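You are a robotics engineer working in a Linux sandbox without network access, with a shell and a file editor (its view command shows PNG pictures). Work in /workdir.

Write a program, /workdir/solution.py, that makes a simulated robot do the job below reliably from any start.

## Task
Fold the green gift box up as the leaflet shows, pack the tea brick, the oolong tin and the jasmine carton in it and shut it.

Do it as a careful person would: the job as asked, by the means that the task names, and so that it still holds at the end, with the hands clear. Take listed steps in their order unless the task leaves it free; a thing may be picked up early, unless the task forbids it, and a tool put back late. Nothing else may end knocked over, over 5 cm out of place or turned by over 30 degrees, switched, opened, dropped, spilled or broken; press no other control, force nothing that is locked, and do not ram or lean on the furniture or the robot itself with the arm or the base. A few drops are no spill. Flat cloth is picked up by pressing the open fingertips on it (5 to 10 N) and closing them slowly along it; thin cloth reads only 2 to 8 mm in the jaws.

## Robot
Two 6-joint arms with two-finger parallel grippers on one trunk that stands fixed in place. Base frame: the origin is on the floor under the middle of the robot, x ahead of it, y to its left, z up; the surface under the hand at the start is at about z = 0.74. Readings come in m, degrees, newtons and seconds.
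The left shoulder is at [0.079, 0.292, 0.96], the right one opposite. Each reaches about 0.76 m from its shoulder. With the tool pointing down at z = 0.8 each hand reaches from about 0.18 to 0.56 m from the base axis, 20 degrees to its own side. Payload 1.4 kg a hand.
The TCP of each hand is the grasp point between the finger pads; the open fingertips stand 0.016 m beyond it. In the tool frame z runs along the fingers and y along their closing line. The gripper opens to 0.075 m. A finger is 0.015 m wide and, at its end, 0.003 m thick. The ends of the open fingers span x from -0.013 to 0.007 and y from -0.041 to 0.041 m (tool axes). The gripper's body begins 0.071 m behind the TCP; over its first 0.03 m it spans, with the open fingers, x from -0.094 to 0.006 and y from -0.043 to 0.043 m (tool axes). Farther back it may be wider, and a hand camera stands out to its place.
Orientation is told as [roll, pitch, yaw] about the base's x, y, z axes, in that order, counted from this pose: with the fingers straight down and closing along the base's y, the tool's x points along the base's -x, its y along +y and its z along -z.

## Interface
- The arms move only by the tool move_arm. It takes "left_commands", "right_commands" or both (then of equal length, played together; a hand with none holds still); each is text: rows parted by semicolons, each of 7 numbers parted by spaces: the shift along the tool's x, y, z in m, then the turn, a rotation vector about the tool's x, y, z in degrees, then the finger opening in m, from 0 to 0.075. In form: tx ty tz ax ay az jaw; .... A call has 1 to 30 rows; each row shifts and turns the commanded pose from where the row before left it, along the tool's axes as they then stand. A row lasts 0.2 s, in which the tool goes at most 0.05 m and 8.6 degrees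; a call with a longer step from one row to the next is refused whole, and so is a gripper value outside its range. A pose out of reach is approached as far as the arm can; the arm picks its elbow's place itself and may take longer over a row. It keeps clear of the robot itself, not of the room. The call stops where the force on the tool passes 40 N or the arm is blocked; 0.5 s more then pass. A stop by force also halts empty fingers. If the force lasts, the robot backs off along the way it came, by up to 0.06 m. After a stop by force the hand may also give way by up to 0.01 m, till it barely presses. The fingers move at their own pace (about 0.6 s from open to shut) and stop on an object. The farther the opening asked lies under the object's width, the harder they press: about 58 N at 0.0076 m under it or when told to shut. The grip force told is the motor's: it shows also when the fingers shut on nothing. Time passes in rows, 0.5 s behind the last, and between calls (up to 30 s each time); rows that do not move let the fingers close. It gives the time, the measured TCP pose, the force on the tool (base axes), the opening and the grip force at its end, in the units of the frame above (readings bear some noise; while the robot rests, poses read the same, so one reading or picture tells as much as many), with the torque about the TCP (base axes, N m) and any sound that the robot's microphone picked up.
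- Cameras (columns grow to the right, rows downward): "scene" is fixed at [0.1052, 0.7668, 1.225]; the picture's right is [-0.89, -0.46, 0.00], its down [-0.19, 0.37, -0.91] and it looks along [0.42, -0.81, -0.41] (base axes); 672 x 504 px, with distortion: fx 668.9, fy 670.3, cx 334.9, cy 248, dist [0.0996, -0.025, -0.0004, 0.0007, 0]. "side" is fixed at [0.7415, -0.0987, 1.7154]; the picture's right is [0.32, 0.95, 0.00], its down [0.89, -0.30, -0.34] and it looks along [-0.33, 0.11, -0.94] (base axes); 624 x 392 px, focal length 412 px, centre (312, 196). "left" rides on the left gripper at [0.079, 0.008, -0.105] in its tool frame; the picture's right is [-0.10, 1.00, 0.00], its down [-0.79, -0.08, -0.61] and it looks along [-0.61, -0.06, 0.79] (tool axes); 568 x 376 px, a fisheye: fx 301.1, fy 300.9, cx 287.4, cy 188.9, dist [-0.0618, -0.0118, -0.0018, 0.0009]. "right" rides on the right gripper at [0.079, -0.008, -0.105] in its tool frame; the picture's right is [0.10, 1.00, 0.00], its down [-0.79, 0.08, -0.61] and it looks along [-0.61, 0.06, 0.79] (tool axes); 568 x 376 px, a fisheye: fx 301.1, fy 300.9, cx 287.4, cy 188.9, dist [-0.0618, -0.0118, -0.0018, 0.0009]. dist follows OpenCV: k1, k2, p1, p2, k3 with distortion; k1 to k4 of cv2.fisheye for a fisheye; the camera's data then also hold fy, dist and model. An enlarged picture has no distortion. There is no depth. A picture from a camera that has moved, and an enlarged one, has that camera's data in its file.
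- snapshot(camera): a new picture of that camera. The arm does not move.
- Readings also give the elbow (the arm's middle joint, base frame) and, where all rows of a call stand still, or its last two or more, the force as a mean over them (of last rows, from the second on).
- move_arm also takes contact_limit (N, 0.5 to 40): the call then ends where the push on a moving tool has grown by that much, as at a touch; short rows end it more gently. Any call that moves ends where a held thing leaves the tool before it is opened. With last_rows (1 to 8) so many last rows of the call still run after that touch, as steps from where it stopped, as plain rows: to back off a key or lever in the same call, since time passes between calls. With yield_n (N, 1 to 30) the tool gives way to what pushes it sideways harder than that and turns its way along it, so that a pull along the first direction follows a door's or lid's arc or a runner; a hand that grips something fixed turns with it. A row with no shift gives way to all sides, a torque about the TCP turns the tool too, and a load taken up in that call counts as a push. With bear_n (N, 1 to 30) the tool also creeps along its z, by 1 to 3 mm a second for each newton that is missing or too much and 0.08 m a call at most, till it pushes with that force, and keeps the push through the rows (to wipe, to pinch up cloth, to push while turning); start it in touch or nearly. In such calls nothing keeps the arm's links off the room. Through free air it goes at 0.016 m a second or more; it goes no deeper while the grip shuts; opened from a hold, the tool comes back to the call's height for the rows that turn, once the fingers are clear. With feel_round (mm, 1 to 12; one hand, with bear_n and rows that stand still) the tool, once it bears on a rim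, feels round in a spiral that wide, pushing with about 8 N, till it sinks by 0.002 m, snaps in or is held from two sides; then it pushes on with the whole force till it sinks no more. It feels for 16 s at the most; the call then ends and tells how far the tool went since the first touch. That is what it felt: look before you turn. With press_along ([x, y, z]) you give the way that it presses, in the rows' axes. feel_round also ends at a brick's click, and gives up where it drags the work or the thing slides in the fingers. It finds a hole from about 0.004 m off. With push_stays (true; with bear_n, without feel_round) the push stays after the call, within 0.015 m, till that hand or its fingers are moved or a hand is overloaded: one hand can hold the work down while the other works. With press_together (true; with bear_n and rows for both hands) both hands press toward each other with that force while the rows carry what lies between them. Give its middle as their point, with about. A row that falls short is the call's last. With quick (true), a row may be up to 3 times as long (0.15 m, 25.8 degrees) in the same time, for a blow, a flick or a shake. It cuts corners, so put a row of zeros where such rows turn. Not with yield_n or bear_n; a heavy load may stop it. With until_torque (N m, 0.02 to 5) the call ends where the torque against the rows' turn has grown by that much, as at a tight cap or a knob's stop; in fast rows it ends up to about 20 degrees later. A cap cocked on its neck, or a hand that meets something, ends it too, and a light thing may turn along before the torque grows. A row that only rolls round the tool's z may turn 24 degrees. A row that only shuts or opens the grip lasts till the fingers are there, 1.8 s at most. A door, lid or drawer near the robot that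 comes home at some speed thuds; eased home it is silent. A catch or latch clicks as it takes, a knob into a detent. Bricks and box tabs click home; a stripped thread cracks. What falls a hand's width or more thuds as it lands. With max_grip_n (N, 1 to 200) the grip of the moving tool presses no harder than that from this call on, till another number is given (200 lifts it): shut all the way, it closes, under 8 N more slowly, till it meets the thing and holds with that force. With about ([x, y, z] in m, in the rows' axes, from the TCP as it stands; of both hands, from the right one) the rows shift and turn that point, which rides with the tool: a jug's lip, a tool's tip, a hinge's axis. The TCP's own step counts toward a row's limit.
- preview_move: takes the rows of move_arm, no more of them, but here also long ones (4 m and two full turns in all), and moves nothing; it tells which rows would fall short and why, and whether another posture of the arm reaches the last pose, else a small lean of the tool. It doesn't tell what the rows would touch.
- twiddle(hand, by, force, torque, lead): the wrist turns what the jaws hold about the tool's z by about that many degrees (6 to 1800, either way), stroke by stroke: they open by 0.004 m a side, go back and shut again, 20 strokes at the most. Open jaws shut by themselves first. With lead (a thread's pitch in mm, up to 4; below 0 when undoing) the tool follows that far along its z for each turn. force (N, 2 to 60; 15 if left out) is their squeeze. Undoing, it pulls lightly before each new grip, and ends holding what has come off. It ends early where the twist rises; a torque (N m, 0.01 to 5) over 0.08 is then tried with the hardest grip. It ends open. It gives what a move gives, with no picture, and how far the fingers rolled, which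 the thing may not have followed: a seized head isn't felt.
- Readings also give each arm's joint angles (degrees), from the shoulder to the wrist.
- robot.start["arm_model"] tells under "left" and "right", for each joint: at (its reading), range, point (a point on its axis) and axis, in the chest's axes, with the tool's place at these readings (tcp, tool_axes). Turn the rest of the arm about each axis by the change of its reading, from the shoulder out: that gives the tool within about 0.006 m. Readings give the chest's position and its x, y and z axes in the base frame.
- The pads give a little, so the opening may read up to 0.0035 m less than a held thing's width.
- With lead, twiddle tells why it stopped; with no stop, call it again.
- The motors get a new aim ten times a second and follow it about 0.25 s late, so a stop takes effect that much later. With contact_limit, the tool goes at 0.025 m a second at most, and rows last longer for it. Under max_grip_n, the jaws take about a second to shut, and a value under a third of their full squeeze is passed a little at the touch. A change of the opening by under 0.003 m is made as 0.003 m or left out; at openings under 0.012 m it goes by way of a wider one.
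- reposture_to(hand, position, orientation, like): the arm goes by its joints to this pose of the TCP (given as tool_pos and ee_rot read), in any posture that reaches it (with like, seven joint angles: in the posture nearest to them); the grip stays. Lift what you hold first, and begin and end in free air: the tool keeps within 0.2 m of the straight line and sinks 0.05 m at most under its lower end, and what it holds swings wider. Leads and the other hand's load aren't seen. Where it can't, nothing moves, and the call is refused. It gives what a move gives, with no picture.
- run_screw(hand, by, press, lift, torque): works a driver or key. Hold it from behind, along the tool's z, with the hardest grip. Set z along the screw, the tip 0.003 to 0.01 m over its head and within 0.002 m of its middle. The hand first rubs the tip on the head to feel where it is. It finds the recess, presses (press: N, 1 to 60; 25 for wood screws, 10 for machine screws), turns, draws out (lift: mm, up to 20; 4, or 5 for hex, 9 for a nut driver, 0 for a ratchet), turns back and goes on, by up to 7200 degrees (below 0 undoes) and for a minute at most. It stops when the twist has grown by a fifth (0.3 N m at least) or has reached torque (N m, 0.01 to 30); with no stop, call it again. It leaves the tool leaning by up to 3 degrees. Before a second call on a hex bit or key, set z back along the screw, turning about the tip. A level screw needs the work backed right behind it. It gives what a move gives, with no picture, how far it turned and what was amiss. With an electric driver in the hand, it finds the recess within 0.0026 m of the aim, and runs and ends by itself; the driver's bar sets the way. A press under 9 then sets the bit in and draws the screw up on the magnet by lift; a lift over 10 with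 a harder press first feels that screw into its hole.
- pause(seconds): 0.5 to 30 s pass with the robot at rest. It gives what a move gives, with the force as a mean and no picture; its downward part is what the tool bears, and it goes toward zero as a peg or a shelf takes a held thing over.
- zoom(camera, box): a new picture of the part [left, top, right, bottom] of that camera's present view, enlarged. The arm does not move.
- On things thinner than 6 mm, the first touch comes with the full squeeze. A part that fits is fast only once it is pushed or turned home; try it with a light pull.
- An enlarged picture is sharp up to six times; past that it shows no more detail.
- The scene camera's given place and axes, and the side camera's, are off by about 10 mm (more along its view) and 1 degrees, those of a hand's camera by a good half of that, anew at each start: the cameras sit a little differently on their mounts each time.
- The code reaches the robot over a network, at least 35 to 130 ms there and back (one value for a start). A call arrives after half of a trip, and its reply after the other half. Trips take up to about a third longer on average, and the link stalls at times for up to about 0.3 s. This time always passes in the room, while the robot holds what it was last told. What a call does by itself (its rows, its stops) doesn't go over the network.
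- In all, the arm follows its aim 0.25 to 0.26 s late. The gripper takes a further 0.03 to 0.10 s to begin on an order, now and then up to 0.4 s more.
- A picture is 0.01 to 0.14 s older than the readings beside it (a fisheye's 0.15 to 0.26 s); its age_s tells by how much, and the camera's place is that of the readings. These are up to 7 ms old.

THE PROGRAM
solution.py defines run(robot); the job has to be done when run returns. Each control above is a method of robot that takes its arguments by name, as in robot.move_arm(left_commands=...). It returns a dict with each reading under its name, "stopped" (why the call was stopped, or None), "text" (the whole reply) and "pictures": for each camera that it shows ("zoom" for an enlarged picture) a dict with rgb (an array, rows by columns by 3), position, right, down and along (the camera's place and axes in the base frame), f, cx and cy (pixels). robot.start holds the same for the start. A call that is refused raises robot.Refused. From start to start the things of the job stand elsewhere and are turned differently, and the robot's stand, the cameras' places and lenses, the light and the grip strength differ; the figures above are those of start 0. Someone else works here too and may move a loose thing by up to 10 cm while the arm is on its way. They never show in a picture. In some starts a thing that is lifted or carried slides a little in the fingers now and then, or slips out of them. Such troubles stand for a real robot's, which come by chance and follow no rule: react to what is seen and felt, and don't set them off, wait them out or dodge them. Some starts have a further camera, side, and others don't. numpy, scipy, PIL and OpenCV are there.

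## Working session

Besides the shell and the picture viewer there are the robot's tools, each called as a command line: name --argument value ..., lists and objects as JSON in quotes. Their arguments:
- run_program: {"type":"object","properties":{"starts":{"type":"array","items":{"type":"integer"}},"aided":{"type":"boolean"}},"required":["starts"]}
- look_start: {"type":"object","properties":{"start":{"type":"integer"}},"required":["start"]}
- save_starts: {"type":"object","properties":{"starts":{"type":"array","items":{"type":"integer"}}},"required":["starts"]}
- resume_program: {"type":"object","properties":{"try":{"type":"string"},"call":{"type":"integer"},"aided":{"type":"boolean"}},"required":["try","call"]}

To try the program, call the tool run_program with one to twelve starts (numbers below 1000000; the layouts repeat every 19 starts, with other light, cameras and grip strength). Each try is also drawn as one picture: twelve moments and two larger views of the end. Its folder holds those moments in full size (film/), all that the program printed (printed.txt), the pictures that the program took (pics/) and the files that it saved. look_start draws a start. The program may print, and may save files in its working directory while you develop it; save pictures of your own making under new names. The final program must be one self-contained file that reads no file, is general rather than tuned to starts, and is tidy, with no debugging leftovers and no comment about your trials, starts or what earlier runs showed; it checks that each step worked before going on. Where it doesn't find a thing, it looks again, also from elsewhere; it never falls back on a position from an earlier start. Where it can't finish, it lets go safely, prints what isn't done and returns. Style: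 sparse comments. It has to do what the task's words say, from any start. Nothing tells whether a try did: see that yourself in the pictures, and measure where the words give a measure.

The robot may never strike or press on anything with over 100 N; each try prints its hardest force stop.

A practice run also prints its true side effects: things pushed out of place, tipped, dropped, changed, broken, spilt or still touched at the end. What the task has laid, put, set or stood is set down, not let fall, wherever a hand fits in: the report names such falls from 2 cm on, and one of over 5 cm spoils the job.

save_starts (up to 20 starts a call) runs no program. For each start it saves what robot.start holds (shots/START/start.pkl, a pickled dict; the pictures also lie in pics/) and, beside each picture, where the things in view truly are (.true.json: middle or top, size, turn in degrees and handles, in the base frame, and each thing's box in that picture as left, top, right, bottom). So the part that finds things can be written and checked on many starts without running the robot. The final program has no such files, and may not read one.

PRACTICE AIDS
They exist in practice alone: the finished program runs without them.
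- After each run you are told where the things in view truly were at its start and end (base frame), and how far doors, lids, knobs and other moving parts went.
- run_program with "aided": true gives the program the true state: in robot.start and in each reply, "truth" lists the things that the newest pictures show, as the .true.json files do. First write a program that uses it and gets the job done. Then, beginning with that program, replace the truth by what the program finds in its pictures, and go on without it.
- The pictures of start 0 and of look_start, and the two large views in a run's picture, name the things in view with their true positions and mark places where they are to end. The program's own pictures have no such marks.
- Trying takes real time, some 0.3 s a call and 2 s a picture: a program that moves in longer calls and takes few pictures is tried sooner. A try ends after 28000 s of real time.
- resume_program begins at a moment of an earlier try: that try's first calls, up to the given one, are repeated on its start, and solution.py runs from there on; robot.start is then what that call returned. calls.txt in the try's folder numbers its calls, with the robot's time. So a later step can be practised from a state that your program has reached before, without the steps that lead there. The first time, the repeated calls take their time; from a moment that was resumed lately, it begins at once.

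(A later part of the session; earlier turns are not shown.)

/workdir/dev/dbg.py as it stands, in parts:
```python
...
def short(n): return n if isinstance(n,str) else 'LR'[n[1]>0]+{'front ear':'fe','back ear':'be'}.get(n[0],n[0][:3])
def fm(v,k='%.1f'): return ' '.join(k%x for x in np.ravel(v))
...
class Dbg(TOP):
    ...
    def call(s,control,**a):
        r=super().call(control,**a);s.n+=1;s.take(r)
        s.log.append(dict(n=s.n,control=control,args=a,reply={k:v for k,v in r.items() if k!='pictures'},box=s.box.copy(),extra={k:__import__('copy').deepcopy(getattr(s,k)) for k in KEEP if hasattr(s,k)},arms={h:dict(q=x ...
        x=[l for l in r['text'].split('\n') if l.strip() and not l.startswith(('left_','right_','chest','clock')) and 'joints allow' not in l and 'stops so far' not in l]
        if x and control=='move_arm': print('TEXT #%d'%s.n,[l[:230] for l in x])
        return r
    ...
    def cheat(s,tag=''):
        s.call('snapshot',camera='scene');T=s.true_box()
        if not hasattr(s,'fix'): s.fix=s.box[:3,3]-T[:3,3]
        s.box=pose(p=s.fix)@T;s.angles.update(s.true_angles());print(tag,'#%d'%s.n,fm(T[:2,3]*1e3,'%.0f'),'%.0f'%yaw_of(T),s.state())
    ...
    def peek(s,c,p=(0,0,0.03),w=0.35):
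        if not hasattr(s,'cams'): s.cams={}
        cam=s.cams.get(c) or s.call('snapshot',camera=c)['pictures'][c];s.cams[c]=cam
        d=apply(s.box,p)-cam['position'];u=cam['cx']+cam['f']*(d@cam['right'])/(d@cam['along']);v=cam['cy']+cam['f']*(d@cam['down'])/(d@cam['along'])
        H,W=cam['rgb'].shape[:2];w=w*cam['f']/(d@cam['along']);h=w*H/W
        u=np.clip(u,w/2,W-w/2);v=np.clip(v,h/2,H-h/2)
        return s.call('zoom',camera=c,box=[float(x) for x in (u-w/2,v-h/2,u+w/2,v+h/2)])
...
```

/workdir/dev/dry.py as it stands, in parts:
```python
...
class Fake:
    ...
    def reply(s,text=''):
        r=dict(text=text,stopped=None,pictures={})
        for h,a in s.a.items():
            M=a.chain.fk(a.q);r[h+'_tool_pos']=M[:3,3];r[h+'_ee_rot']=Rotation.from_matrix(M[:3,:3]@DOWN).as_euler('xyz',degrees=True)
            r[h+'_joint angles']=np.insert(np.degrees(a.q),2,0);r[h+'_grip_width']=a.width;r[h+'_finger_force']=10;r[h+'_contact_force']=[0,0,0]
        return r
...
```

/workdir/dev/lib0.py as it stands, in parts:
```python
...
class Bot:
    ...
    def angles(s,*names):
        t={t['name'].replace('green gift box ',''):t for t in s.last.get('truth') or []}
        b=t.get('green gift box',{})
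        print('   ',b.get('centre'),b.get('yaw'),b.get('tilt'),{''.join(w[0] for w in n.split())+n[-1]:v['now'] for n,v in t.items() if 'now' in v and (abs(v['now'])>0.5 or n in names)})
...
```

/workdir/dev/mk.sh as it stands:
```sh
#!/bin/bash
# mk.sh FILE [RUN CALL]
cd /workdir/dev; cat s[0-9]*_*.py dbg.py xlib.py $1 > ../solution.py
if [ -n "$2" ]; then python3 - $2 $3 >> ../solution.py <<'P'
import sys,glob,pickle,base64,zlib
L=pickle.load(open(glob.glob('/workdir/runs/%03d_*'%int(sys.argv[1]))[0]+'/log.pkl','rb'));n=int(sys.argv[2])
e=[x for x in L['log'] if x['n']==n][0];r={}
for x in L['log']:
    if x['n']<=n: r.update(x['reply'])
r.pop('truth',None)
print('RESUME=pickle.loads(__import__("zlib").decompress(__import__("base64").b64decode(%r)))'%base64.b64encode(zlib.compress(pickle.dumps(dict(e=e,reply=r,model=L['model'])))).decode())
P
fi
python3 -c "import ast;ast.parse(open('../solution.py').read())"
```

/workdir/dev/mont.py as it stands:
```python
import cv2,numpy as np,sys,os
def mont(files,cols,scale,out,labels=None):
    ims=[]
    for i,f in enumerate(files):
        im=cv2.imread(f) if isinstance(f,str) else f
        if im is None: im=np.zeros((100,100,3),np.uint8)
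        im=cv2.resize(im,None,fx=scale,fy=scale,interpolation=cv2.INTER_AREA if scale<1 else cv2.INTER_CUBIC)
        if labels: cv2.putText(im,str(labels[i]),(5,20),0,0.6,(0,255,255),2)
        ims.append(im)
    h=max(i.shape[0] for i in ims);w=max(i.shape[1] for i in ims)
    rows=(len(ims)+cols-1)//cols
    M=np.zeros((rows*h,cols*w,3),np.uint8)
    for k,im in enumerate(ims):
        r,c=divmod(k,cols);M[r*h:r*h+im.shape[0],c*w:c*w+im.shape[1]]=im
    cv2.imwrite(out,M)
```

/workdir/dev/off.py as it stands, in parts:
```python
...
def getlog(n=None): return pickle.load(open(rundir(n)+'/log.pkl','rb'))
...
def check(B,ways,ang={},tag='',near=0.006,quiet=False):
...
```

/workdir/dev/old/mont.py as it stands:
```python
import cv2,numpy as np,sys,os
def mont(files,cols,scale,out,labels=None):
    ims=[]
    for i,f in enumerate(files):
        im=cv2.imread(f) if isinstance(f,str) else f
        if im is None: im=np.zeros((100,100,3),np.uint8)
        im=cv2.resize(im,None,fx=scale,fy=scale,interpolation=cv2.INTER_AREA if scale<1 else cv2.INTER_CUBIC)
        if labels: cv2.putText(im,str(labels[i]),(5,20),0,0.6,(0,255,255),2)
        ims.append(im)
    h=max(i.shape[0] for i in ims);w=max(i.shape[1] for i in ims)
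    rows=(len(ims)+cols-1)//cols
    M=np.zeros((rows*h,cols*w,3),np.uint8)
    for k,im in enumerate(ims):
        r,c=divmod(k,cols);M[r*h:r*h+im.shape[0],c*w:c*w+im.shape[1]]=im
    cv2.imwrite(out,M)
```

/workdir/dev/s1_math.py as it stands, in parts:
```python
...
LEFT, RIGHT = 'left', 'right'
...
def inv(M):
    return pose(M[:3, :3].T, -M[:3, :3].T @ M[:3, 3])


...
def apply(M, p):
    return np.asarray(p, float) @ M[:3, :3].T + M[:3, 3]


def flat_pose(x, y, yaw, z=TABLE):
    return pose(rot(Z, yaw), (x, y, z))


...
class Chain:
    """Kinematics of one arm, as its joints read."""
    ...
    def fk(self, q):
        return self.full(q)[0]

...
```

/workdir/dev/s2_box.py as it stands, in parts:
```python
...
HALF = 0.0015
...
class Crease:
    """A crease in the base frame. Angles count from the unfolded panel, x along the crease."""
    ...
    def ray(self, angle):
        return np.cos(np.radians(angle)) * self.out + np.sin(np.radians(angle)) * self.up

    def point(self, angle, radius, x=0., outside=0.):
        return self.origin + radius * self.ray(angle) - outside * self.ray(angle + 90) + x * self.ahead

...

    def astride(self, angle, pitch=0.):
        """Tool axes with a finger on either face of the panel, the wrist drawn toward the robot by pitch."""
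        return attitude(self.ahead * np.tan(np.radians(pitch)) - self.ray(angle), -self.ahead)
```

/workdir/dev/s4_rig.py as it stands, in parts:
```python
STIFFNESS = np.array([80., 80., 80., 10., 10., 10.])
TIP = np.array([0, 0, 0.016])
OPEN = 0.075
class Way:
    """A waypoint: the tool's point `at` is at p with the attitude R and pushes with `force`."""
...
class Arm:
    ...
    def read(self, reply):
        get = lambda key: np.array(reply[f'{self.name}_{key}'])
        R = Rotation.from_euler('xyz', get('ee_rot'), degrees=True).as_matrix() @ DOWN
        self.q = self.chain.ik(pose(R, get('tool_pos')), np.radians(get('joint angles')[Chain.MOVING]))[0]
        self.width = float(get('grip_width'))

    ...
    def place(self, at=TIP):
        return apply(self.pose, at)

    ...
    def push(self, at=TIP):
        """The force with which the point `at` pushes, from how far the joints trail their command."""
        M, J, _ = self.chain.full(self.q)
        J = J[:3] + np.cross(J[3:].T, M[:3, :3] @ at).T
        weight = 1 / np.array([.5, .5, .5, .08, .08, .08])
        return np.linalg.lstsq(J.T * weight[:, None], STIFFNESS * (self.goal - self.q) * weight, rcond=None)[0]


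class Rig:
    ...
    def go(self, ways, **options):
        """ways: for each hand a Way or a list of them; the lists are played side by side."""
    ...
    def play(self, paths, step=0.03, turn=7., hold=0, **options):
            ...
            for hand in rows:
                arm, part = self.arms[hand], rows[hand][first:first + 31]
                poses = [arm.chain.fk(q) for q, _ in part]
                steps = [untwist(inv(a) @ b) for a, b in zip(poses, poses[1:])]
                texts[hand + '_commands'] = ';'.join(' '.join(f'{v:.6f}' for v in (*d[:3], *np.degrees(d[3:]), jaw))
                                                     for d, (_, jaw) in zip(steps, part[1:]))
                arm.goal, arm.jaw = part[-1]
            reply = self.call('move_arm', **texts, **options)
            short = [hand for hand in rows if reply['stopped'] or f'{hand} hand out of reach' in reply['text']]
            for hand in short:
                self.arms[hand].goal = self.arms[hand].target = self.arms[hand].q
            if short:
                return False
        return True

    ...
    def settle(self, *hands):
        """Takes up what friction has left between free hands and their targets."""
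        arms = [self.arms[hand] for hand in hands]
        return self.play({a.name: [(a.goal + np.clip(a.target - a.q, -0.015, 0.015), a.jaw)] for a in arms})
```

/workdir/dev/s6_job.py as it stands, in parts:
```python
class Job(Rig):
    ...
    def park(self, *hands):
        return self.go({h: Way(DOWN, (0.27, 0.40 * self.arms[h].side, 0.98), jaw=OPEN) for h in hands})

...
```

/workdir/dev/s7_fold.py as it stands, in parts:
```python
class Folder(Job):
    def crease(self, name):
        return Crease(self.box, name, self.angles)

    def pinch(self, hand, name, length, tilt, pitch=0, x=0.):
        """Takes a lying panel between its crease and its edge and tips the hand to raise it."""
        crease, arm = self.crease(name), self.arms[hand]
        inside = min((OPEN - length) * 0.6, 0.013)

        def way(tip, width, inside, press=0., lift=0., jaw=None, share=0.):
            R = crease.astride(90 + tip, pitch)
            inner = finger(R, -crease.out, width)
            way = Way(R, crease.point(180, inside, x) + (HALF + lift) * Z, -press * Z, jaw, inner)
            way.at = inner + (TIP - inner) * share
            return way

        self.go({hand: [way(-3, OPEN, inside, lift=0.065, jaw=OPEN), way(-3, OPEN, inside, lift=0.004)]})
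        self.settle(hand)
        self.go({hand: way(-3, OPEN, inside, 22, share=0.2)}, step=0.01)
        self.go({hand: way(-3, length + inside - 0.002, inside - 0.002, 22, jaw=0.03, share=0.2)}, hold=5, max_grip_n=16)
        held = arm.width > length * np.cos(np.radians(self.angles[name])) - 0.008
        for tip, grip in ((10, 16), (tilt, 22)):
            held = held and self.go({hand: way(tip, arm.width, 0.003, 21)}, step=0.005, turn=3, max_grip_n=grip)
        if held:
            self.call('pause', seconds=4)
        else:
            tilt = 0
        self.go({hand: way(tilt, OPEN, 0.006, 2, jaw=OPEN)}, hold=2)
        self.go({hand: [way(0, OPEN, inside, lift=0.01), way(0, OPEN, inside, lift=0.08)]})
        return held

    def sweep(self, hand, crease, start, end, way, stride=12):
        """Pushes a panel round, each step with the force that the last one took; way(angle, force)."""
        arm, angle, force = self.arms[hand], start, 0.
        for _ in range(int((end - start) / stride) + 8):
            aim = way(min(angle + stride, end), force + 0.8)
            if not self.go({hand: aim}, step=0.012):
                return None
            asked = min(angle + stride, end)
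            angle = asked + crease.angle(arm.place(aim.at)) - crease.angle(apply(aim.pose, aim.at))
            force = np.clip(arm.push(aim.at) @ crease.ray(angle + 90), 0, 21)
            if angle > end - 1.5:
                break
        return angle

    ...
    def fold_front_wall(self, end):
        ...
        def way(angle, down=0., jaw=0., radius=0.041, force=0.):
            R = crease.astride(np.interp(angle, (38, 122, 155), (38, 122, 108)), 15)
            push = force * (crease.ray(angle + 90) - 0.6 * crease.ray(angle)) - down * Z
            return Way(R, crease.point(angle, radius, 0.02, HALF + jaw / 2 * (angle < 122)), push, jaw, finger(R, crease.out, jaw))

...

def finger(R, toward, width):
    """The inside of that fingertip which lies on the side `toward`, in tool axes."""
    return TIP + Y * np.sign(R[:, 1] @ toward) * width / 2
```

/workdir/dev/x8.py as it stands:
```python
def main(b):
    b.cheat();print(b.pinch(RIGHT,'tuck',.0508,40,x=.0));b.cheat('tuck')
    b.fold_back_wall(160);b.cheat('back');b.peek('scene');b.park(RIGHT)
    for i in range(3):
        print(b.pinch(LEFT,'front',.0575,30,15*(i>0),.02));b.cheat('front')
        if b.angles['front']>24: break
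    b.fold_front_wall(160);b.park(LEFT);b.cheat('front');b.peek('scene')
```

View /workdir/start0/pics/000_scene.png

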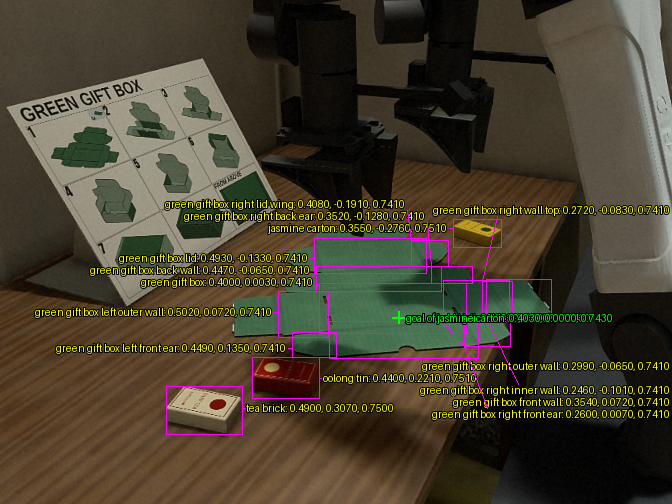

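```bash
cd /workdir/dev; cat > t8.py <<'E'
from off import *
for bx in (0.35,0.386):
  B=flat_pose(bx,-0.01,180);ang={'back':90}
  c=Crease(B,'front',ang)
  for x in (-0.03,0,0.02):
    for pitch in (15,25):
      o=[]
      for a in (38,90,110,122):
        R=c.astride(a,pitch);w=Way(R,c.point(a,0.041,x),-10*Z,0)
        r=check(B,{LEFT:w},{'back':90,'front':a},quiet=True)[LEFT]
        o.append('--' if r is None else '%.0f/t%.0f/%s'%(r['mar'].min(),r['trunk']*1e3,','.join(short(n) for n,d in r['D'].items() if d<0.003 and n!='front')))
      print(bx,x,pitch,o)
E
python3 t8.py
```

```text
0.35 -0.03 15 ['26/t32/', '58/t25/', '36/t32/tuck', '21/t36/lid,tuck']
0.35 -0.03 25 ['17/t26/', '53/t4/', '45/t15/tuck', '29/t21/lid,tuck,Rwin']
0.35 0 15 ['33/t57/', '56/t54/', '34/t62/tuck', '18/t61/lid,tuck']
0.35 0 25 ['24/t45/', '58/t32/', '44/t42/tuck', '29/t51/lid,tuck']
0.35 0.02 15 ['38/t76/', '55/t74/', '33/t81/tuck', '15/t55/lid,tuck,Lwin']
0.35 0.02 25 ['28/t62/', '61/t52/', '43/t61/tuck', '28/t68/lid,tuck']
0.386 -0.03 15 ['35/t63/', '56/t60/', '34/t67/tuck', '17/t59/lid,tuck']
0.386 -0.03 25 ['25/t50/', '59/t38/', '44/t48/tuck', '28/t57/lid,tuck,Rwin']
0.386 0 15 ['42/t90/', '53/t89/', '31/t84/tuck', '13/t51/lid,tuck']
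0.386 0 25 ['32/t77/', '64/t67/', '43/t77/tuck', '27/t65/lid,tuck']
0.386 0.02 15 ['47/t109/', '51/t108/', '29/t78/tuck', '8/t42/lid,tuck,Lwin']
0.386 0.02 25 ['37/t95/', '63/t86/', '42/t91/tuck', '25/t60/lid,tuck']
```

```bash
cd /workdir/dev; python3 - <<'E'
s=open('s7_fold.py').read()
s=s.replace("R = crease.astride(np.interp(angle, (38, 122, 155), (38, 122, 108)), 15)","R = crease.astride(np.interp(angle, (38, 110, 122, 155), (38, 110, 116, 108)), 22)")
s=s.replace("crease.point(angle, radius, 0.02, HALF + jaw / 2 * (angle < 122))","crease.point(angle, radius, 0.02, HALF + jaw / 2 * (angle < 110))")
open('s7_fold.py','w').write(s)
E
./mk.sh x8.py 18 68; python3 dry.py
```

```text
dry: 12 lines []
```

resume_program --try "018_start1" --call 68 --aided true

```text
start 1: the program ran to its end; ended at 266 s after 64 calls; force stops 1, the hardest at 40 N; side effects: none; picture: runs/030_start1/film.png
truly, at the start (base frame, m): green gift box middle [0.416, -0.169, 0.741], turned 175.0 degrees; tea brick middle [0.422, 0.198, 0.75], turned -94.0 degrees; green gift box inside top [0.415, -0.173, 0.743], turned 175.0 degrees; oolong tin middle [0.396, 0.279, 0.751], turned -149.0 degrees; jasmine carton middle [0.462, -0.5, 0.751], turned 97.0 degrees; green gift box right back ear middle [0.296, -0.241, 0.741], turned to 0.0 degrees (shut 90.0, open 0.0); green gift box right outer wall middle [0.294, -0.159, 0.741], turned to -0.0 degrees (shut 90.0, open 0.0); green gift box back wall middle [0.409, -0.252, 0.741], turned to -0.0 degrees (shut 90.0, open 0.0); green gift box right lid wing middle [0.299, -0.325, 0.741], turned to 0.0 degrees (shut 90.0, open 0.0); green gift box right wall top middle [0.261, -0.156, 0.741], turned to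 0.0 degrees (shut 90.0, open 0.0); green gift box right inner wall middle [0.23, -0.153, 0.741], turned to 0.0 degrees (shut 90.0, open 0.0); green gift box lid middle [0.402, -0.333, 0.741], turned to -0.0 degrees (shut 90.0, open 0.0); green gift box right front ear middle [0.309, -0.078, 0.741], turned to -0.0 degrees (shut 90.0, open 0.0); green gift box front wall middle [0.423, -0.087, 0.741], turned to 0.0 degrees (shut 90.0, open 0.0); green gift box tuck flap middle [0.395, -0.41, 0.741], turned to -0.0 degrees (shut 90.0, open 0.0); green gift box left back ear middle [0.522, -0.26, 0.741], turned to 0.0 degrees (shut 90.0, open 0.0)
truly, at the end (base frame, m): green gift box middle [0.383, 0.165, 0.741], turned -175.0 degrees; tea brick middle [0.408, 0.302, 0.75], turned -80.0 degrees; green gift box inside top [0.383, 0.161, 0.743], turned -175.0 degrees; oolong tin middle [0.394, 0.36, 0.751], turned -169.0 degrees; jasmine carton middle [0.462, -0.5, 0.751], turned 97.0 degrees; green gift box right front ear middle [0.262, 0.235, 0.742], turned to 0.4 degrees (shut 90.0, open 0.0); green gift box front wall middle [0.375, 0.247, 0.741], turned to -0.0 degrees (shut 90.0, open 0.0); green gift box left front ear middle [0.488, 0.257, 0.742], turned to 0.8 degrees (shut 90.0, open 0.0); green gift box right outer wall middle [0.261, 0.153, 0.742], turned to 0.0 degrees (shut 90.0, open 0.0); green gift box right wall top middle [0.228, 0.15, 0.742], turned to -0.1 degrees (shut 90.0, open 0.0); green gift box right inner wall middle [0.197, 0.147, 0.742], turned to -0.0 degrees (shut 90.0, open 0.0); green gift box left outer wall middle [0.505, 0.176, 0.742], turned to 0.1 degrees (shut 90.0, open 0.0); green gift box tuck flap middle [0.404, -0.056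, 0.815], turned to 13.4 degrees (shut 90.0, open 0.0); green gift box right back ear middle [0.277, 0.073, 0.744], turned to 0.1 degrees (shut 90.0, open 0.0); green gift box left wall top middle [0.537, 0.18, 0.742], turned to 0.2 degrees (shut 90.0, open 0.0); green gift box back wall middle [0.391, 0.082, 0.744], turned to 5.2 degrees (shut 90.0, open 0.0)
truly, parts that move: green gift box right back ear turns from 90 (shut) to 0 (open) degrees: 0 at the start, 0 to 0.1 on the way, 0.1 at the end; green gift box right outer wall turns from 90 (shut) to 0 (open) degrees: -0 at the start, -0.1 to 0.2 on the way, 0 at the end; green gift box back wall turns from 90 (shut) to 0 (open) degrees: -0 at the start, -0 to 21.1 on the way, 5.2 at the end; green gift box right lid wing turns from 90 (shut) to 0 (open) degrees: 0 at the start, 0 to 0.4 on the way, 0.4 at the end; green gift box right wall top turns from 90 (shut) to 0 (open) degrees: 0 at the start, -0.1 to 0 on the way, -0.1 at the end; green gift box right inner wall turns from 90 (shut) to 0 (open) degrees: 0 at the start, 0 to 0 on the way, -0 at the end; green gift box lid turns from 90 (shut) to 0 (open) degrees: -0 at the start, -0.1 to 61.7 on the way, 24.2 at the end; green gift box right front ear turns from 90 (shut) to 0 (open) degrees: -0 at the start, -0 to 0.4 on the way, 0.4 at the end
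 #69 387 -5 -179 
True
tuck #79 385 1 -180 tuck=11
TEXT #82 ['stopped in row 12 (right hand): the force on the tool passed its limit at 40 N (the readings are from after the stop); the commanded pose is now the measured one']
back #96 379 178 -173 back=7 lid=27 tuck=14
False
front #106 381 175 -174 back=6
False
front #113 381 171 -174 back=6
False
front #120 383 166 -175 back=5
front #131 383 165 -175 back=5 tuck=13
```

```bash
cd /workdir; head -40 runs/030_start1/trace.txt | cut -c1-200
```

```text
#70 pinch:597 r 1 241 7 f 0 -0 -1 g75 | 
#71 pinch:598 r 0 240 5 f 0 -0 -1 g75 | 
#72 pinch:599 r 2 244 -2 f 0 3 -20 g75 | 
#73 pinch:600 r 2 240 -2 f 0 2 -20 g65 | BOX 0 2 1 y0 t0 
#74 pinch:603 r 2 239 4 f -0 4 -18 g64 | BOX 0 2 1 y0 t0 tuck=13
#75 pinch:603 r 1 232 11 f -0 2 -16 g32 | tuck=11
#77 pinch:608 r 1 247 30 f 0 -2 -2 g75 | BOX 0 2 1 y0 t0 tuck=11
#78 pinch:609 r 3 241 80 f -0 -0 2 g75 | BOX 2 -6 1 y-1 t0 tuck=11
#80 fold_back_wall:641 l -23 -23 13 f 0 1 -0 g0 | tuck=11
#81 fold_back_wall:642 l -14 -30 -6 f -0 3 -20 g0 | tuck=11
#82 fold_back_wall:644 r -20 290 17 f 0 0 0 g42 STOP | BOX -3 5 7 y0 t3 Lout=2 tuck=11
#83 fold_back_wall:645 r -20 290 16 f 0 0 1 g0 | BOX -4 2 3 y0 t1 tuck=11
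#84 fold_back_wall:646 r -25 81 54 f -1 -10 -4 g0 | BOX -3 -91 -0 y4 t0 back=18 lid=14 tuck=13
#85 fold_back_wall:650 r -27 81 49 f -2 -11 -6 g0 | BOX -3 -92 -0 y4 t0 back=12 lid=22 tuck=16
#86 fold_back_wall:650 r -17 53 54 f 0 -2 -0 g0 | BOX -3 -92 -0 y4 t0 back=20 lid=26 tuck=12
#87 fold_back_wall:650 r -16 47 35 f 0 -1 -0 g0 | BOX -3 -92 -0 y3 t0 back=21 lid=37 tuck=15
#88 fold_back_wall:650 r -15 41 32 f 0 0 1 g0 | BOX -3 -92 -0 y3 t0 back=19 lid=49 tuck=14
#89 fold_back_wall:650 r -15 33 33 f -0 0 -0 g0 | BOX -3 -92 -0 y3 t0 back=16 lid=62 tuck=14
#90 fold_back_wall:651 l -53 -192 96 f 7 -7 -12 g0 | BOX -4 -131 14 y3 t8 back=10 lid=35 tuck=14
#91 fold_back_wall:652 r -18 28 29 f 1 1 1 g0 | BOX -2 -144 13 y4 t7 back=10 lid=35 tuck=14
#92 fold_back_wall:652 r -18 23 24 f 0 0 0 g0 | BOX 2 -163 12 y6 t6 back=10 lid=35 tuck=14
#93 fold_back_wall:652 r -18 19 17 f 1 1 1 g0 | BOX 6 -177 9 y6 t5 back=10 lid=35 tuck=14
#95 fold_back_wall:654 r -19 218 109 f 0 2 2 g0 | BOX 6 -177 -0 y7 t0 back=7 lid=27 tuck=14
#99 park:509 r 176 554 237 f 0 -0 2 g75 | back=7 lid=27
#100 pinch:597 l -59 -43 34 f 2 -8 -13 g75 | back=7 lid=27
#101 pinch:598 l -49 -41 26 f 2 -8 -13 g75 | back=7 lid=27
#102 pinch:599 l -51 -49 6 f 0 -8 -22 g75 | back=7
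#103 pinch:600 l -53 -57 1 f 1 -6 -20 g38 | BOX -1 4 -0 y-1 t0 back=6
#104 pinch:608 l -56 -47 19 f 2 -9 -10 g75 | BOX -2 3 1 y-1 t0 back=6
#105 pinch:609 l -50 -66 102 f 3 -7 -11 g75 | BOX -2 3 1 y-1 t0 back=6
#107 pinch:597 l -61 -42 34 f 0 -9 -11 g75 | back=6 lid=25
#108 pinch:598 l -51 -42 25 f 0 -9 -12 g75 | back=6
#109 pinch:599 l -35 -49 8 f -0 -9 -22 g74 | back=6
#110 pinch:600 l -35 -53 4 f 1 -8 -19 g46 | BOX 0 4 -0 y0 t0 back=6
#111 pinch:608 l -54 -47 23 f 0 -10 -9 g75 | BOX 0 4 1 y0 t0 back=6
#112 pinch:609 l -50 -65 103 f 1 -9 -10 g75 | BOX 0 4 1 y0 t0 back=6
#114 pinch:597 l -60 -44 36 f -1 -8 -13 g75 | back=6 lid=25
#115 pinch:598 l -49 -42 27 f -0 -9 -13 g75 | back=6
#116 pinch:599 l -34 -51 8 f -0 -9 -22 g74 | back=6
#117 pinch:600 l -34 -57 2 f 1 -8 -18 g31 | BOX 1 7 -0 y0 t0 back=5
```

View /workdir/runs/030_start1/film.png

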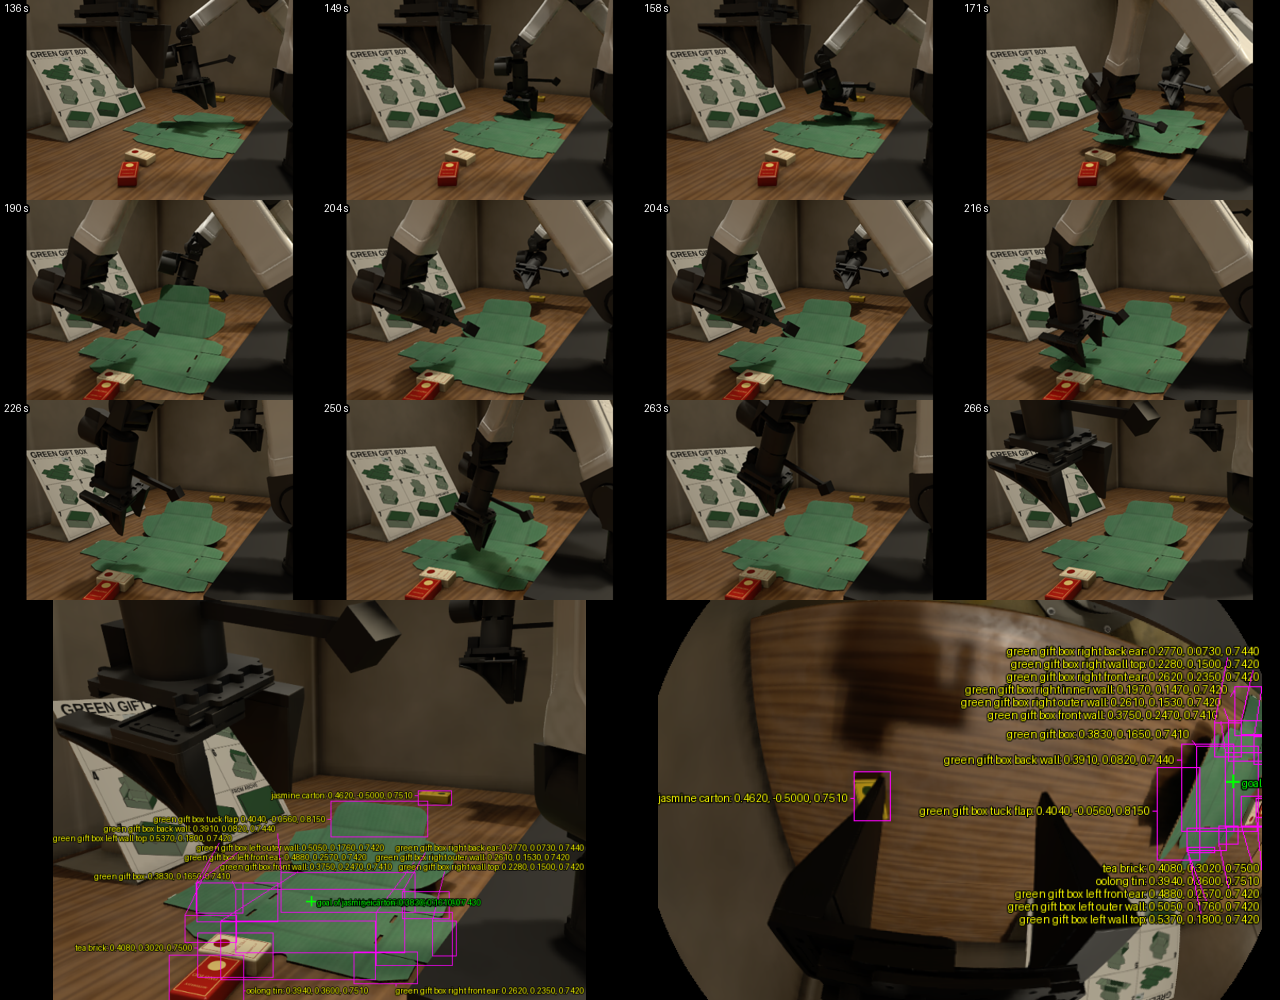

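```bash
cd /workdir/dev; python3 - <<'E'
s=open('s4_rig.py').read()
s=s.replace("""            short = [hand for hand in rows if reply['stopped'] or f'{hand} hand out of reach' in reply['text']]
""","""            short = [hand for hand in self.arms if reply['stopped'] or f'{hand} hand out of reach' in reply['text']]
""")
open('s4_rig.py','w').write(s)
s=open('s7_fold.py').read()
s=s.replace("self.go({hand: [way(0, OPEN, inside, lift=0.01), way(0, OPEN, inside, lift=0.08)]})","self.go({hand: [way(0, OPEN, inside, lift=0.01), way(0, OPEN, inside, lift=0.08)]}, max_grip_n=200)")
open('s7_fold.py','w').write(s)
s=open('x8.py').read()
s=s.replace(".0508,40",".0508,28")
open('x8.py','w').write(s)
E
./mk.sh x8.py 18 68; python3 dry.py
```

```text
dry: 12 lines []
```

resume_program --try "018_start1" --call 68 --aided true

```text
start 1: the program ran to its end; ended at 269 s after 75 calls; force stops 0; side effects: none; picture: runs/031_start1/film.png
truly, at the start (base frame, m): green gift box middle [0.416, -0.169, 0.741], turned 175.0 degrees; tea brick middle [0.422, 0.198, 0.75], turned -94.0 degrees; green gift box inside top [0.415, -0.173, 0.743], turned 175.0 degrees; oolong tin middle [0.396, 0.279, 0.751], turned -149.0 degrees; jasmine carton middle [0.462, -0.5, 0.751], turned 97.0 degrees; green gift box right back ear middle [0.296, -0.241, 0.741], turned to 0.0 degrees (shut 90.0, open 0.0); green gift box right outer wall middle [0.294, -0.159, 0.741], turned to -0.0 degrees (shut 90.0, open 0.0); green gift box back wall middle [0.409, -0.252, 0.741], turned to -0.0 degrees (shut 90.0, open 0.0); green gift box right lid wing middle [0.299, -0.325, 0.741], turned to 0.0 degrees (shut 90.0, open 0.0); green gift box right wall top middle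 [0.261, -0.156, 0.741], turned to 0.0 degrees (shut 90.0, open 0.0); green gift box right inner wall middle [0.23, -0.153, 0.741], turned to 0.0 degrees (shut 90.0, open 0.0); green gift box lid middle [0.402, -0.333, 0.741], turned to -0.0 degrees (shut 90.0, open 0.0); green gift box right front ear middle [0.309, -0.078, 0.741], turned to -0.0 degrees (shut 90.0, open 0.0); green gift box front wall middle [0.423, -0.087, 0.741], turned to 0.0 degrees (shut 90.0, open 0.0); green gift box tuck flap middle [0.395, -0.41, 0.741], turned to -0.0 degrees (shut 90.0, open 0.0); green gift box left back ear middle [0.522, -0.26, 0.741], turned to 0.0 degrees (shut 90.0, open 0.0)
truly, at the end (base frame, m): green gift box middle [0.388, 0.047, 0.741], turned 179.0 degrees; tea brick middle [0.427, 0.186, 0.75], turned -85.0 degrees; green gift box inside top [0.388, 0.043, 0.743], turned 179.0 degrees; oolong tin middle [0.396, 0.285, 0.751], turned -149.0 degrees; jasmine carton middle [0.462, -0.5, 0.751], turned 97.0 degrees; green gift box tuck flap middle [0.384, -0.126, 0.886], turned to 9.9 degrees (shut 90.0, open 0.0); green gift box right lid wing middle [0.282, -0.077, 0.825], turned to 0.2 degrees (shut 90.0, open 0.0); green gift box right front ear middle [0.276, 0.131, 0.742], turned to 0.3 degrees (shut 90.0, open 0.0); green gift box lid middle [0.385, -0.079, 0.825], turned to 0.8 degrees (shut 90.0, open 0.0); green gift box front wall middle [0.39, 0.13, 0.742], turned to 0.1 degrees (shut 90.0, open 0.0); green gift box left lid wing middle [0.488, -0.082, 0.825], turned to 0.2 degrees (shut 90.0, open 0.0); green gift box right outer wall middle [0.266, 0.05, 0.742], turned to 0.1 degrees (shut 90.0, open 0.0); green gift box right wall top middle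 [0.233, 0.051, 0.742], turned to 0.0 degrees (shut 90.0, open 0.0); green gift box right inner wall middle [0.201, 0.051, 0.742], turned to 0.0 degrees (shut 90.0, open 0.0); green gift box right back ear middle [0.273, -0.023, 0.762], turned to 0.1 degrees (shut 90.0, open 0.0); green gift box left front ear middle [0.503, 0.126, 0.742], turned to 0.9 degrees (shut 90.0, open 0.0)
truly, parts that move: green gift box right back ear turns from 90 (shut) to 0 (open) degrees: 0 at the start, 0 to 0.1 on the way, 0.1 at the end; green gift box right outer wall turns from 90 (shut) to 0 (open) degrees: -0 at the start, -0 to 0.1 on the way, 0.1 at the end; green gift box back wall turns from 90 (shut) to 0 (open) degrees: -0 at the start, -0 to 100.6 on the way, 48.6 at the end; green gift box right lid wing turns from 90 (shut) to 0 (open) degrees: 0 at the start, 0 to 0.2 on the way, 0.2 at the end; green gift box right wall top turns from 90 (shut) to 0 (open) degrees: 0 at the start, 0 to 0 on the way, 0 at the end; green gift box right inner wall turns from 90 (shut) to 0 (open) degrees: 0 at the start, 0 to 0 on the way, 0 at the end; green gift box lid turns from 90 (shut) to 0 (open) degrees: -0 at the start, -0.1 to 4.2 on the way, 0.8 at the end; green gift box right front ear turns from 90 (shut) to 0 (open) degrees: -0 at the start, -0 to 0.3 on the way, 0.3 at the end
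 #69 387 -5 -179 
True
tuck #79 386 -2 -180 tuck=7
TEXT #105 ['the right forearm leant on something, up to 5 N']
back #109 384 87 -175 back=52 tuck=10
False
front #119 384 87 -175 back=52
False
front #126 384 87 -175 back=52
False
front #133 384 87 -175 back=52
front #142 388 47 179 tuck=10
```

```bash
cd /workdir; cat runs/031_start1/trace.txt | cut -c1-150
```

```text
#70 pinch:597 r 1 241 7 f 0 -0 -1 g75 | 
#71 pinch:598 r 2 240 4 f -0 -0 -1 g75 | 
#72 pinch:599 r 2 244 -2 f 0 3 -20 g75 | 
#73 pinch:600 r 2 241 -2 f 0 2 -20 g64 | BOX 0 3 1 y0 t0 
#74 pinch:603 r 2 240 4 f -0 4 -18 g63 | BOX 0 3 1 y0 t0 tuck=13
#75 pinch:603 r 2 236 10 f -0 3 -17 g43 | tuck=7
#77 pinch:608 r 1 252 22 f 0 -2 -2 g75 | BOX 0 3 1 y0 t0 tuck=7
#78 pinch:609 r 3 241 80 f 0 -0 2 g75 | BOX 1 -3 1 y-1 t0 tuck=7
#80 fold_back_wall:641 l -21 -22 14 f 0 1 -1 g0 | tuck=7
#81 fold_back_wall:642 l -16 -31 -6 f -0 3 -20 g0 | tuck=7
#82 fold_back_wall:644 r -21 291 8 f -1 -1 -1 g0 | tuck=7
#83 fold_back_wall:645 r -20 288 6 f -0 -1 -0 g0 | tuck=7
#84 fold_back_wall:646 r -24 75 48 f 0 -4 -1 g0 | back=68 tuck=9
#85 fold_back_wall:650 r -22 76 35 f -0 -4 0 g0 | back=60 tuck=9
#86 fold_back_wall:650 r -22 73 36 f 1 -4 1 g0 | back=64 tuck=9
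#87 fold_back_wall:650 r -22 66 39 f 1 -3 1 g0 | back=73 tuck=9
#88 fold_back_wall:650 r -22 60 40 f 1 -3 0 g0 | back=82 tuck=9
#89 fold_back_wall:650 r -20 55 36 f 1 -3 0 g0 | back=90
#90 fold_back_wall:650 r -18 54 31 f 1 -3 1 g0 | back=92
#91 fold_back_wall:650 r -18 54 31 f 1 -4 0 g0 | back=92
#92 fold_back_wall:650 r -17 53 31 f 1 -3 0 g0 | back=93
#93 fold_back_wall:650 r -17 53 31 f 0 -4 -1 g0 | back=95
#94 fold_back_wall:650 r -18 51 31 f 1 -3 -0 g0 | back=97
#95 fold_back_wall:650 r -18 50 30 f 1 -3 -0 g0 | back=101
#96 fold_back_wall:650 r -17 50 28 f 1 -3 -0 g0 | back=100
#97 fold_back_wall:650 r -17 50 28 f 1 -3 -0 g0 | back=100
#98 fold_back_wall:651 l -17 -210 54 f 0 -1 1 g0 | BOX -1 -58 -0 y2 t0 back=62 tuck=9
#99 fold_back_wall:652 r -16 41 37 f -0 1 2 g0 | BOX -2 -59 1 y3 t0 back=61 tuck=9
#100 fold_back_wall:652 r -17 35 34 f 0 1 1 g0 | BOX -2 -69 1 y3 t1 back=61 tuck=9
#101 fold_back_wall:652 r -17 28 34 f 0 -0 -1 g0 | BOX 0 -82 2 y4 t1 back=63 tuck=9
#102 fold_back_wall:652 r -16 26 27 f 0 -0 -1 g0 | BOX -1 -86 1 y6 t1 back=64 lid=2 tuck=9
#103 fold_back_wall:652 r -18 21 25 f 0 -0 -2 g0 | BOX -2 -88 1 y6 t0 back=68 lid=3 tuck=10
#104 fold_back_wall:652 r -24 19 24 f 0 -0 -4 g0 | BOX -2 -88 -0 y6 t0 back=70 lid=4 tuck=11
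#105 fold_back_wall:652 r -25 23 20 f 1 -1 -5 g0 | BOX -1 -88 -0 y6 t0 back=70 lid=4 tuck=12
#106 fold_back_wall:652 r -10 34 1 f 1 1 -0 g0 | BOX 1 -89 1 y5 t0 back=72 lid=4 tuck=11
#108 fold_back_wall:654 r -17 219 109 f 0 1 1 g0 | BOX 2 -89 -0 y5 t0 back=52 tuck=10
#112 park:509 r 153 468 238 f 0 0 2 g75 | back=52
#113 pinch:597 l -24 -80 16 f -0 1 -6 g75 | back=52
#114 pinch:598 l -23 -80 16 f 0 1 -10 g75 | back=52
#115 pinch:599 l -24 -84 12 f -0 -1 -28 g74 | back=52
#116 pinch:600 l -22 -101 10 f 1 1 -28 g38 | back=52
#117 pinch:608 l -24 -83 14 f 0 0 -7 g75 | back=52
#118 pinch:609 l -22 -81 78 f 0 -0 2 g75 | back=52
#120 pinch:597 l -23 -79 18 f -2 1 -9 g75 | back=52
#121 pinch:598 l -23 -80 18 f -3 2 -14 g75 | back=52
#122 pinch:599 l -17 -85 9 f -2 -1 -29 g74 | back=52
#123 pinch:600 l -17 -97 8 f -1 0 -29 g48 | back=52
#124 pinch:608 l -23 -82 16 f -2 1 -11 g75 | back=52
#125 pinch:609 l -21 -82 80 f 0 0 2 g75 | back=52
#127 pinch:597 l -22 -79 18 f -2 2 -9 g75 | back=52
#128 pinch:598 l -21 -80 17 f -3 2 -14 g75 | back=52
#129 pinch:599 l -16 -85 10 f -2 -1 -30 g74 | back=52
#130 pinch:600 l -16 -96 8 f -1 0 -29 g48 | back=52
#131 pinch:608 l -22 -81 16 f -2 1 -11 g75 | back=52
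#132 pinch:609 l -19 -83 79 f 0 0 2 g75 | back=52
#134 fold_front_wall:665 l -40 -83 26 f -1 4 -9 g25 | BOX -2 34 -0 y-6 t0 back=49
#135 fold_front_wall:666 l -40 -82 26 f -1 6 -12 g25 | BOX -2 35 1 y-6 t0 back=49
#136 fold_front_wall:667 l -16 -93 14 f -0 -1 -2 g0 | BOX -1 36 1 y-6 t0 back=49
#137 fold_front_wall:668 l -0 -27 2 f 0 -0 -1 g0 | BOX -1 36 -0 y-6 t0 back=49
#138 fold_front_wall:669 l -14 3 9 f -0 0 -1 g22 | BOX -0 40 -0 y-6 t0 back=49
#140 fold_front_wall:671 l -20 -59 98 f 1 -0 2 g30 | BOX -0 40 -0 y-6 t0 back=49
#141 park:509 l 84 -326 239 f -0 0 1 g75 | BOX -0 40 -0 y-6 t0 tuck=10
```

```bash
cd /workdir/dev; cat > t9.py <<'E'
from off import *
import sys
L=getlog(int(sys.argv[1]));h=sys.argv[2];a,b=map(int,sys.argv[3:5])
ch=Chain(L['model'][h],np.array([0,0,.96]))
for e in L['log']:
    if a<=e['n']<=b and e['control']=='move_arm':
        A=e['arms'][h];B=inv(e['box']);f=lambda q:B@ch.fk(q+A['offset'])
        o=[]
        for k in ('q','target','goal'):
            M=f(A[k]);o.append(k+' '+fm(1e3*apply(M,TIP),'%.0f')+' z '+fm(M[:3,2],'%.2f'))
        print(e['n'],' | '.join(o),'| tau',fm(STIFFNESS*(A['goal']-A['q']),'%.2f'),'F',e['reply'][h+'_contact_force'])
E
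python3 t9.py 31 right 84 97
```

```text
84 q -24 75 48 z -0.18 -0.90 -0.39 | target -20 77 37 z -0.17 -0.89 -0.42 | goal -17 69 47 z -0.15 -0.91 -0.38 | tau 1.39 0.89 -0.22 0.01 -0.16 -0.00 F [-2.6, -4.5, 2.9]
85 q -22 76 35 z -0.19 -0.85 -0.49 | target -20 69 41 z -0.17 -0.86 -0.47 | goal -19 68 42 z -0.17 -0.87 -0.47 | tau 1.33 -0.47 -0.31 -0.08 -0.25 0.13 F [-0.1, -3.3, -2.7]
86 q -22 73 36 z -0.19 -0.85 -0.49 | target -20 69 41 z -0.17 -0.86 -0.47 | goal -17 60 49 z -0.15 -0.88 -0.44 | tau 1.83 -0.66 -0.83 -0.02 -0.51 0.13 F [2.3, -4.8, 2.1]
87 q -22 66 39 z -0.19 -0.84 -0.50 | target -20 66 42 z -0.17 -0.85 -0.50 | goal -16 54 51 z -0.14 -0.87 -0.47 | tau 1.83 -0.76 -1.02 0.15 -0.49 0.12 F [7.2, -5.5, -6.4]
88 q -22 60 40 z -0.19 -0.80 -0.57 | target -20 58 43 z -0.17 -0.81 -0.56 | goal -16 49 48 z -0.15 -0.83 -0.54 | tau 1.68 -0.47 -0.59 0.05 -0.37 0.08 F [-2.2, -7.1, 1.2]
89 q -20 55 36 z -0.18 -0.73 -0.66 | target -20 52 44 z -0.17 -0.74 -0.64 | goal -15 43 45 z -0.16 -0.76 -0.63 | tau 1.53 -0.63 -0.34 -0.06 -0.36 0.11 F [-2.7, -5.0, -0.9]
90 q -18 54 31 z -0.18 -0.65 -0.73 | target -20 46 43 z -0.17 -0.69 -0.71 | goal -15 40 41 z -0.16 -0.69 -0.70 | tau 1.51 -0.31 -1.00 -0.05 -0.45 0.13 F [-0.3, -6.8, 0.4]
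91 q -18 54 31 z -0.18 -0.64 -0.74 | target -20 45 43 z -0.17 -0.68 -0.71 | goal -15 40 40 z -0.16 -0.68 -0.71 | tau 1.48 -0.19 -0.74 -0.11 -0.46 0.14 F [-0.8, -6.5, -0.4]
92 q -17 53 31 z -0.18 -0.64 -0.75 | target -20 45 43 z -0.17 -0.67 -0.72 | goal -14 39 40 z -0.15 -0.68 -0.72 | tau 1.62 -0.18 -0.88 -0.05 -0.43 0.12 F [-2.8, -6.9, 1.4]
93 q -17 53 31 z -0.17 -0.63 -0.76 | target -20 44 42 z -0.17 -0.66 -0.73 | goal -14 39 39 z -0.15 -0.66 -0.73 | tau 1.83 -0.26 -0.66 -0.08 -0.34 0.13 F [2.8, -5.1, -0.5]
94 q -18 51 31 z -0.17 -0.62 -0.76 | target -20 43 42 z -0.17 -0.65 -0.74 | goal -13 38 38 z -0.15 -0.66 -0.74 | tau 1.61 -0.15 -0.49 -0.09 -0.39 0.07 F [0.0, -6.0, 0.1]
95 q -18 50 30 z -0.18 -0.60 -0.78 | target -20 41 42 z -0.17 -0.63 -0.76 | goal -13 38 36 z -0.15 -0.63 -0.76 | tau 1.52 0.06 -0.73 -0.01 -0.36 0.06 F [2.5, -3.6, 1.0]
96 q -17 50 28 z -0.17 -0.56 -0.81 | target -20 39 41 z -0.17 -0.60 -0.78 | goal -13 37 34 z -0.15 -0.60 -0.79 | tau 1.36 0.17 -0.89 -0.05 -0.41 0.07 F [-0.4, -4.6, 0.8]
97 q -17 50 28 z -0.17 -0.56 -0.81 | target -20 39 41 z -0.17 -0.60 -0.78 | goal -13 37 34 z -0.15 -0.60 -0.79 | tau 1.37 0.16 -0.90 -0.04 -0.40 0.07 F [-0.1, -4.0, 0.4]
```

```bash
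cd /workdir/dev; python3 - <<'E'
s=open('s7_fold.py').read()
a=s.index("    def sweep(");b=s.index("def finger(R")
s=s[:a]+'''    def sweep(self, hand, crease, end, way, radius, stride=10):
        """Pushes a panel round, each step with the force that the last one took; way(angle, radius)."""
        arm, probe = self.arms[hand], way(end, radius)
        lag = end - crease.angle(apply(probe.pose, probe.at))
        for _ in range(24):
            p = arm.place(probe.at)
            angle, now = crease.angle(p) + lag, crease.radius(p)
            if angle > end - 1.5:
                break
            force = np.clip(arm.push(probe.at) @ crease.ray(angle + 90) + 0.5, 0, 21)
            ahead = min(angle + stride, end + 2)
            aim = way(ahead, np.clip(radius, now - 0.003, now + 0.003))
            aim.force = force * (crease.ray(ahead + 90) - np.interp(force, (5, 12), (0, 0.4)) * crease.ray(ahead))
            if not self.go({hand: aim}, step=0.012):
                break
        return angle

    def fold_back_wall(self, end):
        """The left hand holds the base while the right one gets under the lid and lays the back wall over."""
        crease, rest = self.crease('back'), self.angles['back']

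        def holder(lift, press=0.):
            return Way(crease.astride(138, 10), crease.point(180, 0.075, 0.02) + (HALF + lift) * Z, -press * Z, 0)

        def under(radius, angle, tool, force=0., gap=0.):
            return Way(crease.astride(tool, 10), crease.point(angle, radius, 0.02, 0.004 + gap), force * crease.ray(angle + 90), 0)

        def pusher(angle, radius=0.042, force=0., gap=0.):
            return under(radius, angle, np.interp(angle, (65, 90, 120, 155), (25, 35, 50, 75)), force, gap)

        self.go({LEFT: [holder(0.08), holder(0.01)]})
        self.go({LEFT: holder(0, 20)}, step=0.01)
        if rest < 60:
            self.go({RIGHT: [under(0.25, 18, 40), under(0.235, 2.2, 40)]})
            self.settle(RIGHT)
            self.go({RIGHT: [under(0.2, 2.2, 40), under(0.185, 15, 33, 2), under(0.15, 35, 28, 2),
                             under(0.1, 52, 25, 3), pusher(68, force=4)]}, step=0.015)
        else:
            self.go({RIGHT: [under(0.2, 35, 30), pusher(rest - 25), pusher(rest, gap=0.005)]})
        self.sweep(RIGHT, crease, 130, pusher, 0.042)
        self.go({LEFT: [holder(0.004), Way(crease.astride(138, 10), crease.point(162, 0.27, 0.02))]})
        reached = self.sweep(RIGHT, crease, end, pusher, 0.042, 7)
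        self.call('pause', seconds=8)
        self.go({RIGHT: [pusher(angle) for angle in np.linspace(reached, 65, 6)] + [under(0.2, 35, 30)]}, step=0.015)

    def fold_front_wall(self, end):
        """The left hand takes the front wall by its faces and lays it over."""
        crease, rest = self.crease('front'), self.angles['front']

        def way(angle, radius=0.041, jaw=0., down=0., hug=False):
            R = crease.astride(np.interp(angle, (38, 110, 122, 155), (38, 110, 116, 108)), 22)
            return Way(R, crease.point(angle, radius, 0.02, HALF if hug else jaw / 2), -down * Z, jaw, finger(R, crease.out, jaw))

        self.go({LEFT: [way(max(rest, 50), 0.12, 0.026), way(rest, 0.075, 0.026), way(rest, jaw=0.026)]})
        self.settle(LEFT)
        self.go({LEFT: way(max(rest, 38), down=4)}, hold=4)
        self.go({LEFT: [way(a, down=np.interp(a, (40, 90, 122), (5, 8, 14))) for a in np.linspace(max(rest, 38), 122, 7)]},
                step=0.008, turn=5)
        self.go({LEFT: way(122, jaw=0.022, down=8, hug=True)})
        reached = self.sweep(LEFT, crease, end, lambda a, r: way(a, r, 0.022, hug=True), 0.041, 7)
        self.call('pause', seconds=8)
        self.go({LEFT: [way(a, jaw=0.03, hug=a > 100) for a in np.linspace(reached, 88, 6)] + [way(88, 0.1, 0.03)]}, step=0.012)


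'''+s[b:]
s=s.replace("((10, 16), (tilt, 22))","((10, 16), (tilt, 22 if tilt > 16 else 16))")
open('s7_fold.py','w').write(s)
s=open('s2_box.py').read()
s=s.replace("    def astride(self","""    def radius(self, p):
        return np.linalg.norm(np.cross(p - self.origin, self.ahead))

    def astride(self""")
open('s2_box.py','w').write(s)
E
cat > x8.py <<'E'
def main(b):
    b.cheat()
    for t in (15,25):
        print(b.pinch(RIGHT,'tuck',.0508,t,x=.0));b.cheat('tuck')
    b.fold_back_wall(160);b.cheat('back');b.peek('scene');b.park(RIGHT)
    if b.angles['back']<70: return
    for i in range(4):
        print(b.pinch(LEFT,'front',.0575,30 if i else 15,15*(i>0),.02));b.cheat('front')
        if b.angles['front']>24: break
    b.fold_front_wall(160);b.park(LEFT);b.cheat('front');b.peek('scene')
E
./mk.sh x8.py 18 68; python3 dry.py 80
```

```text
dry: 7 lines []
```

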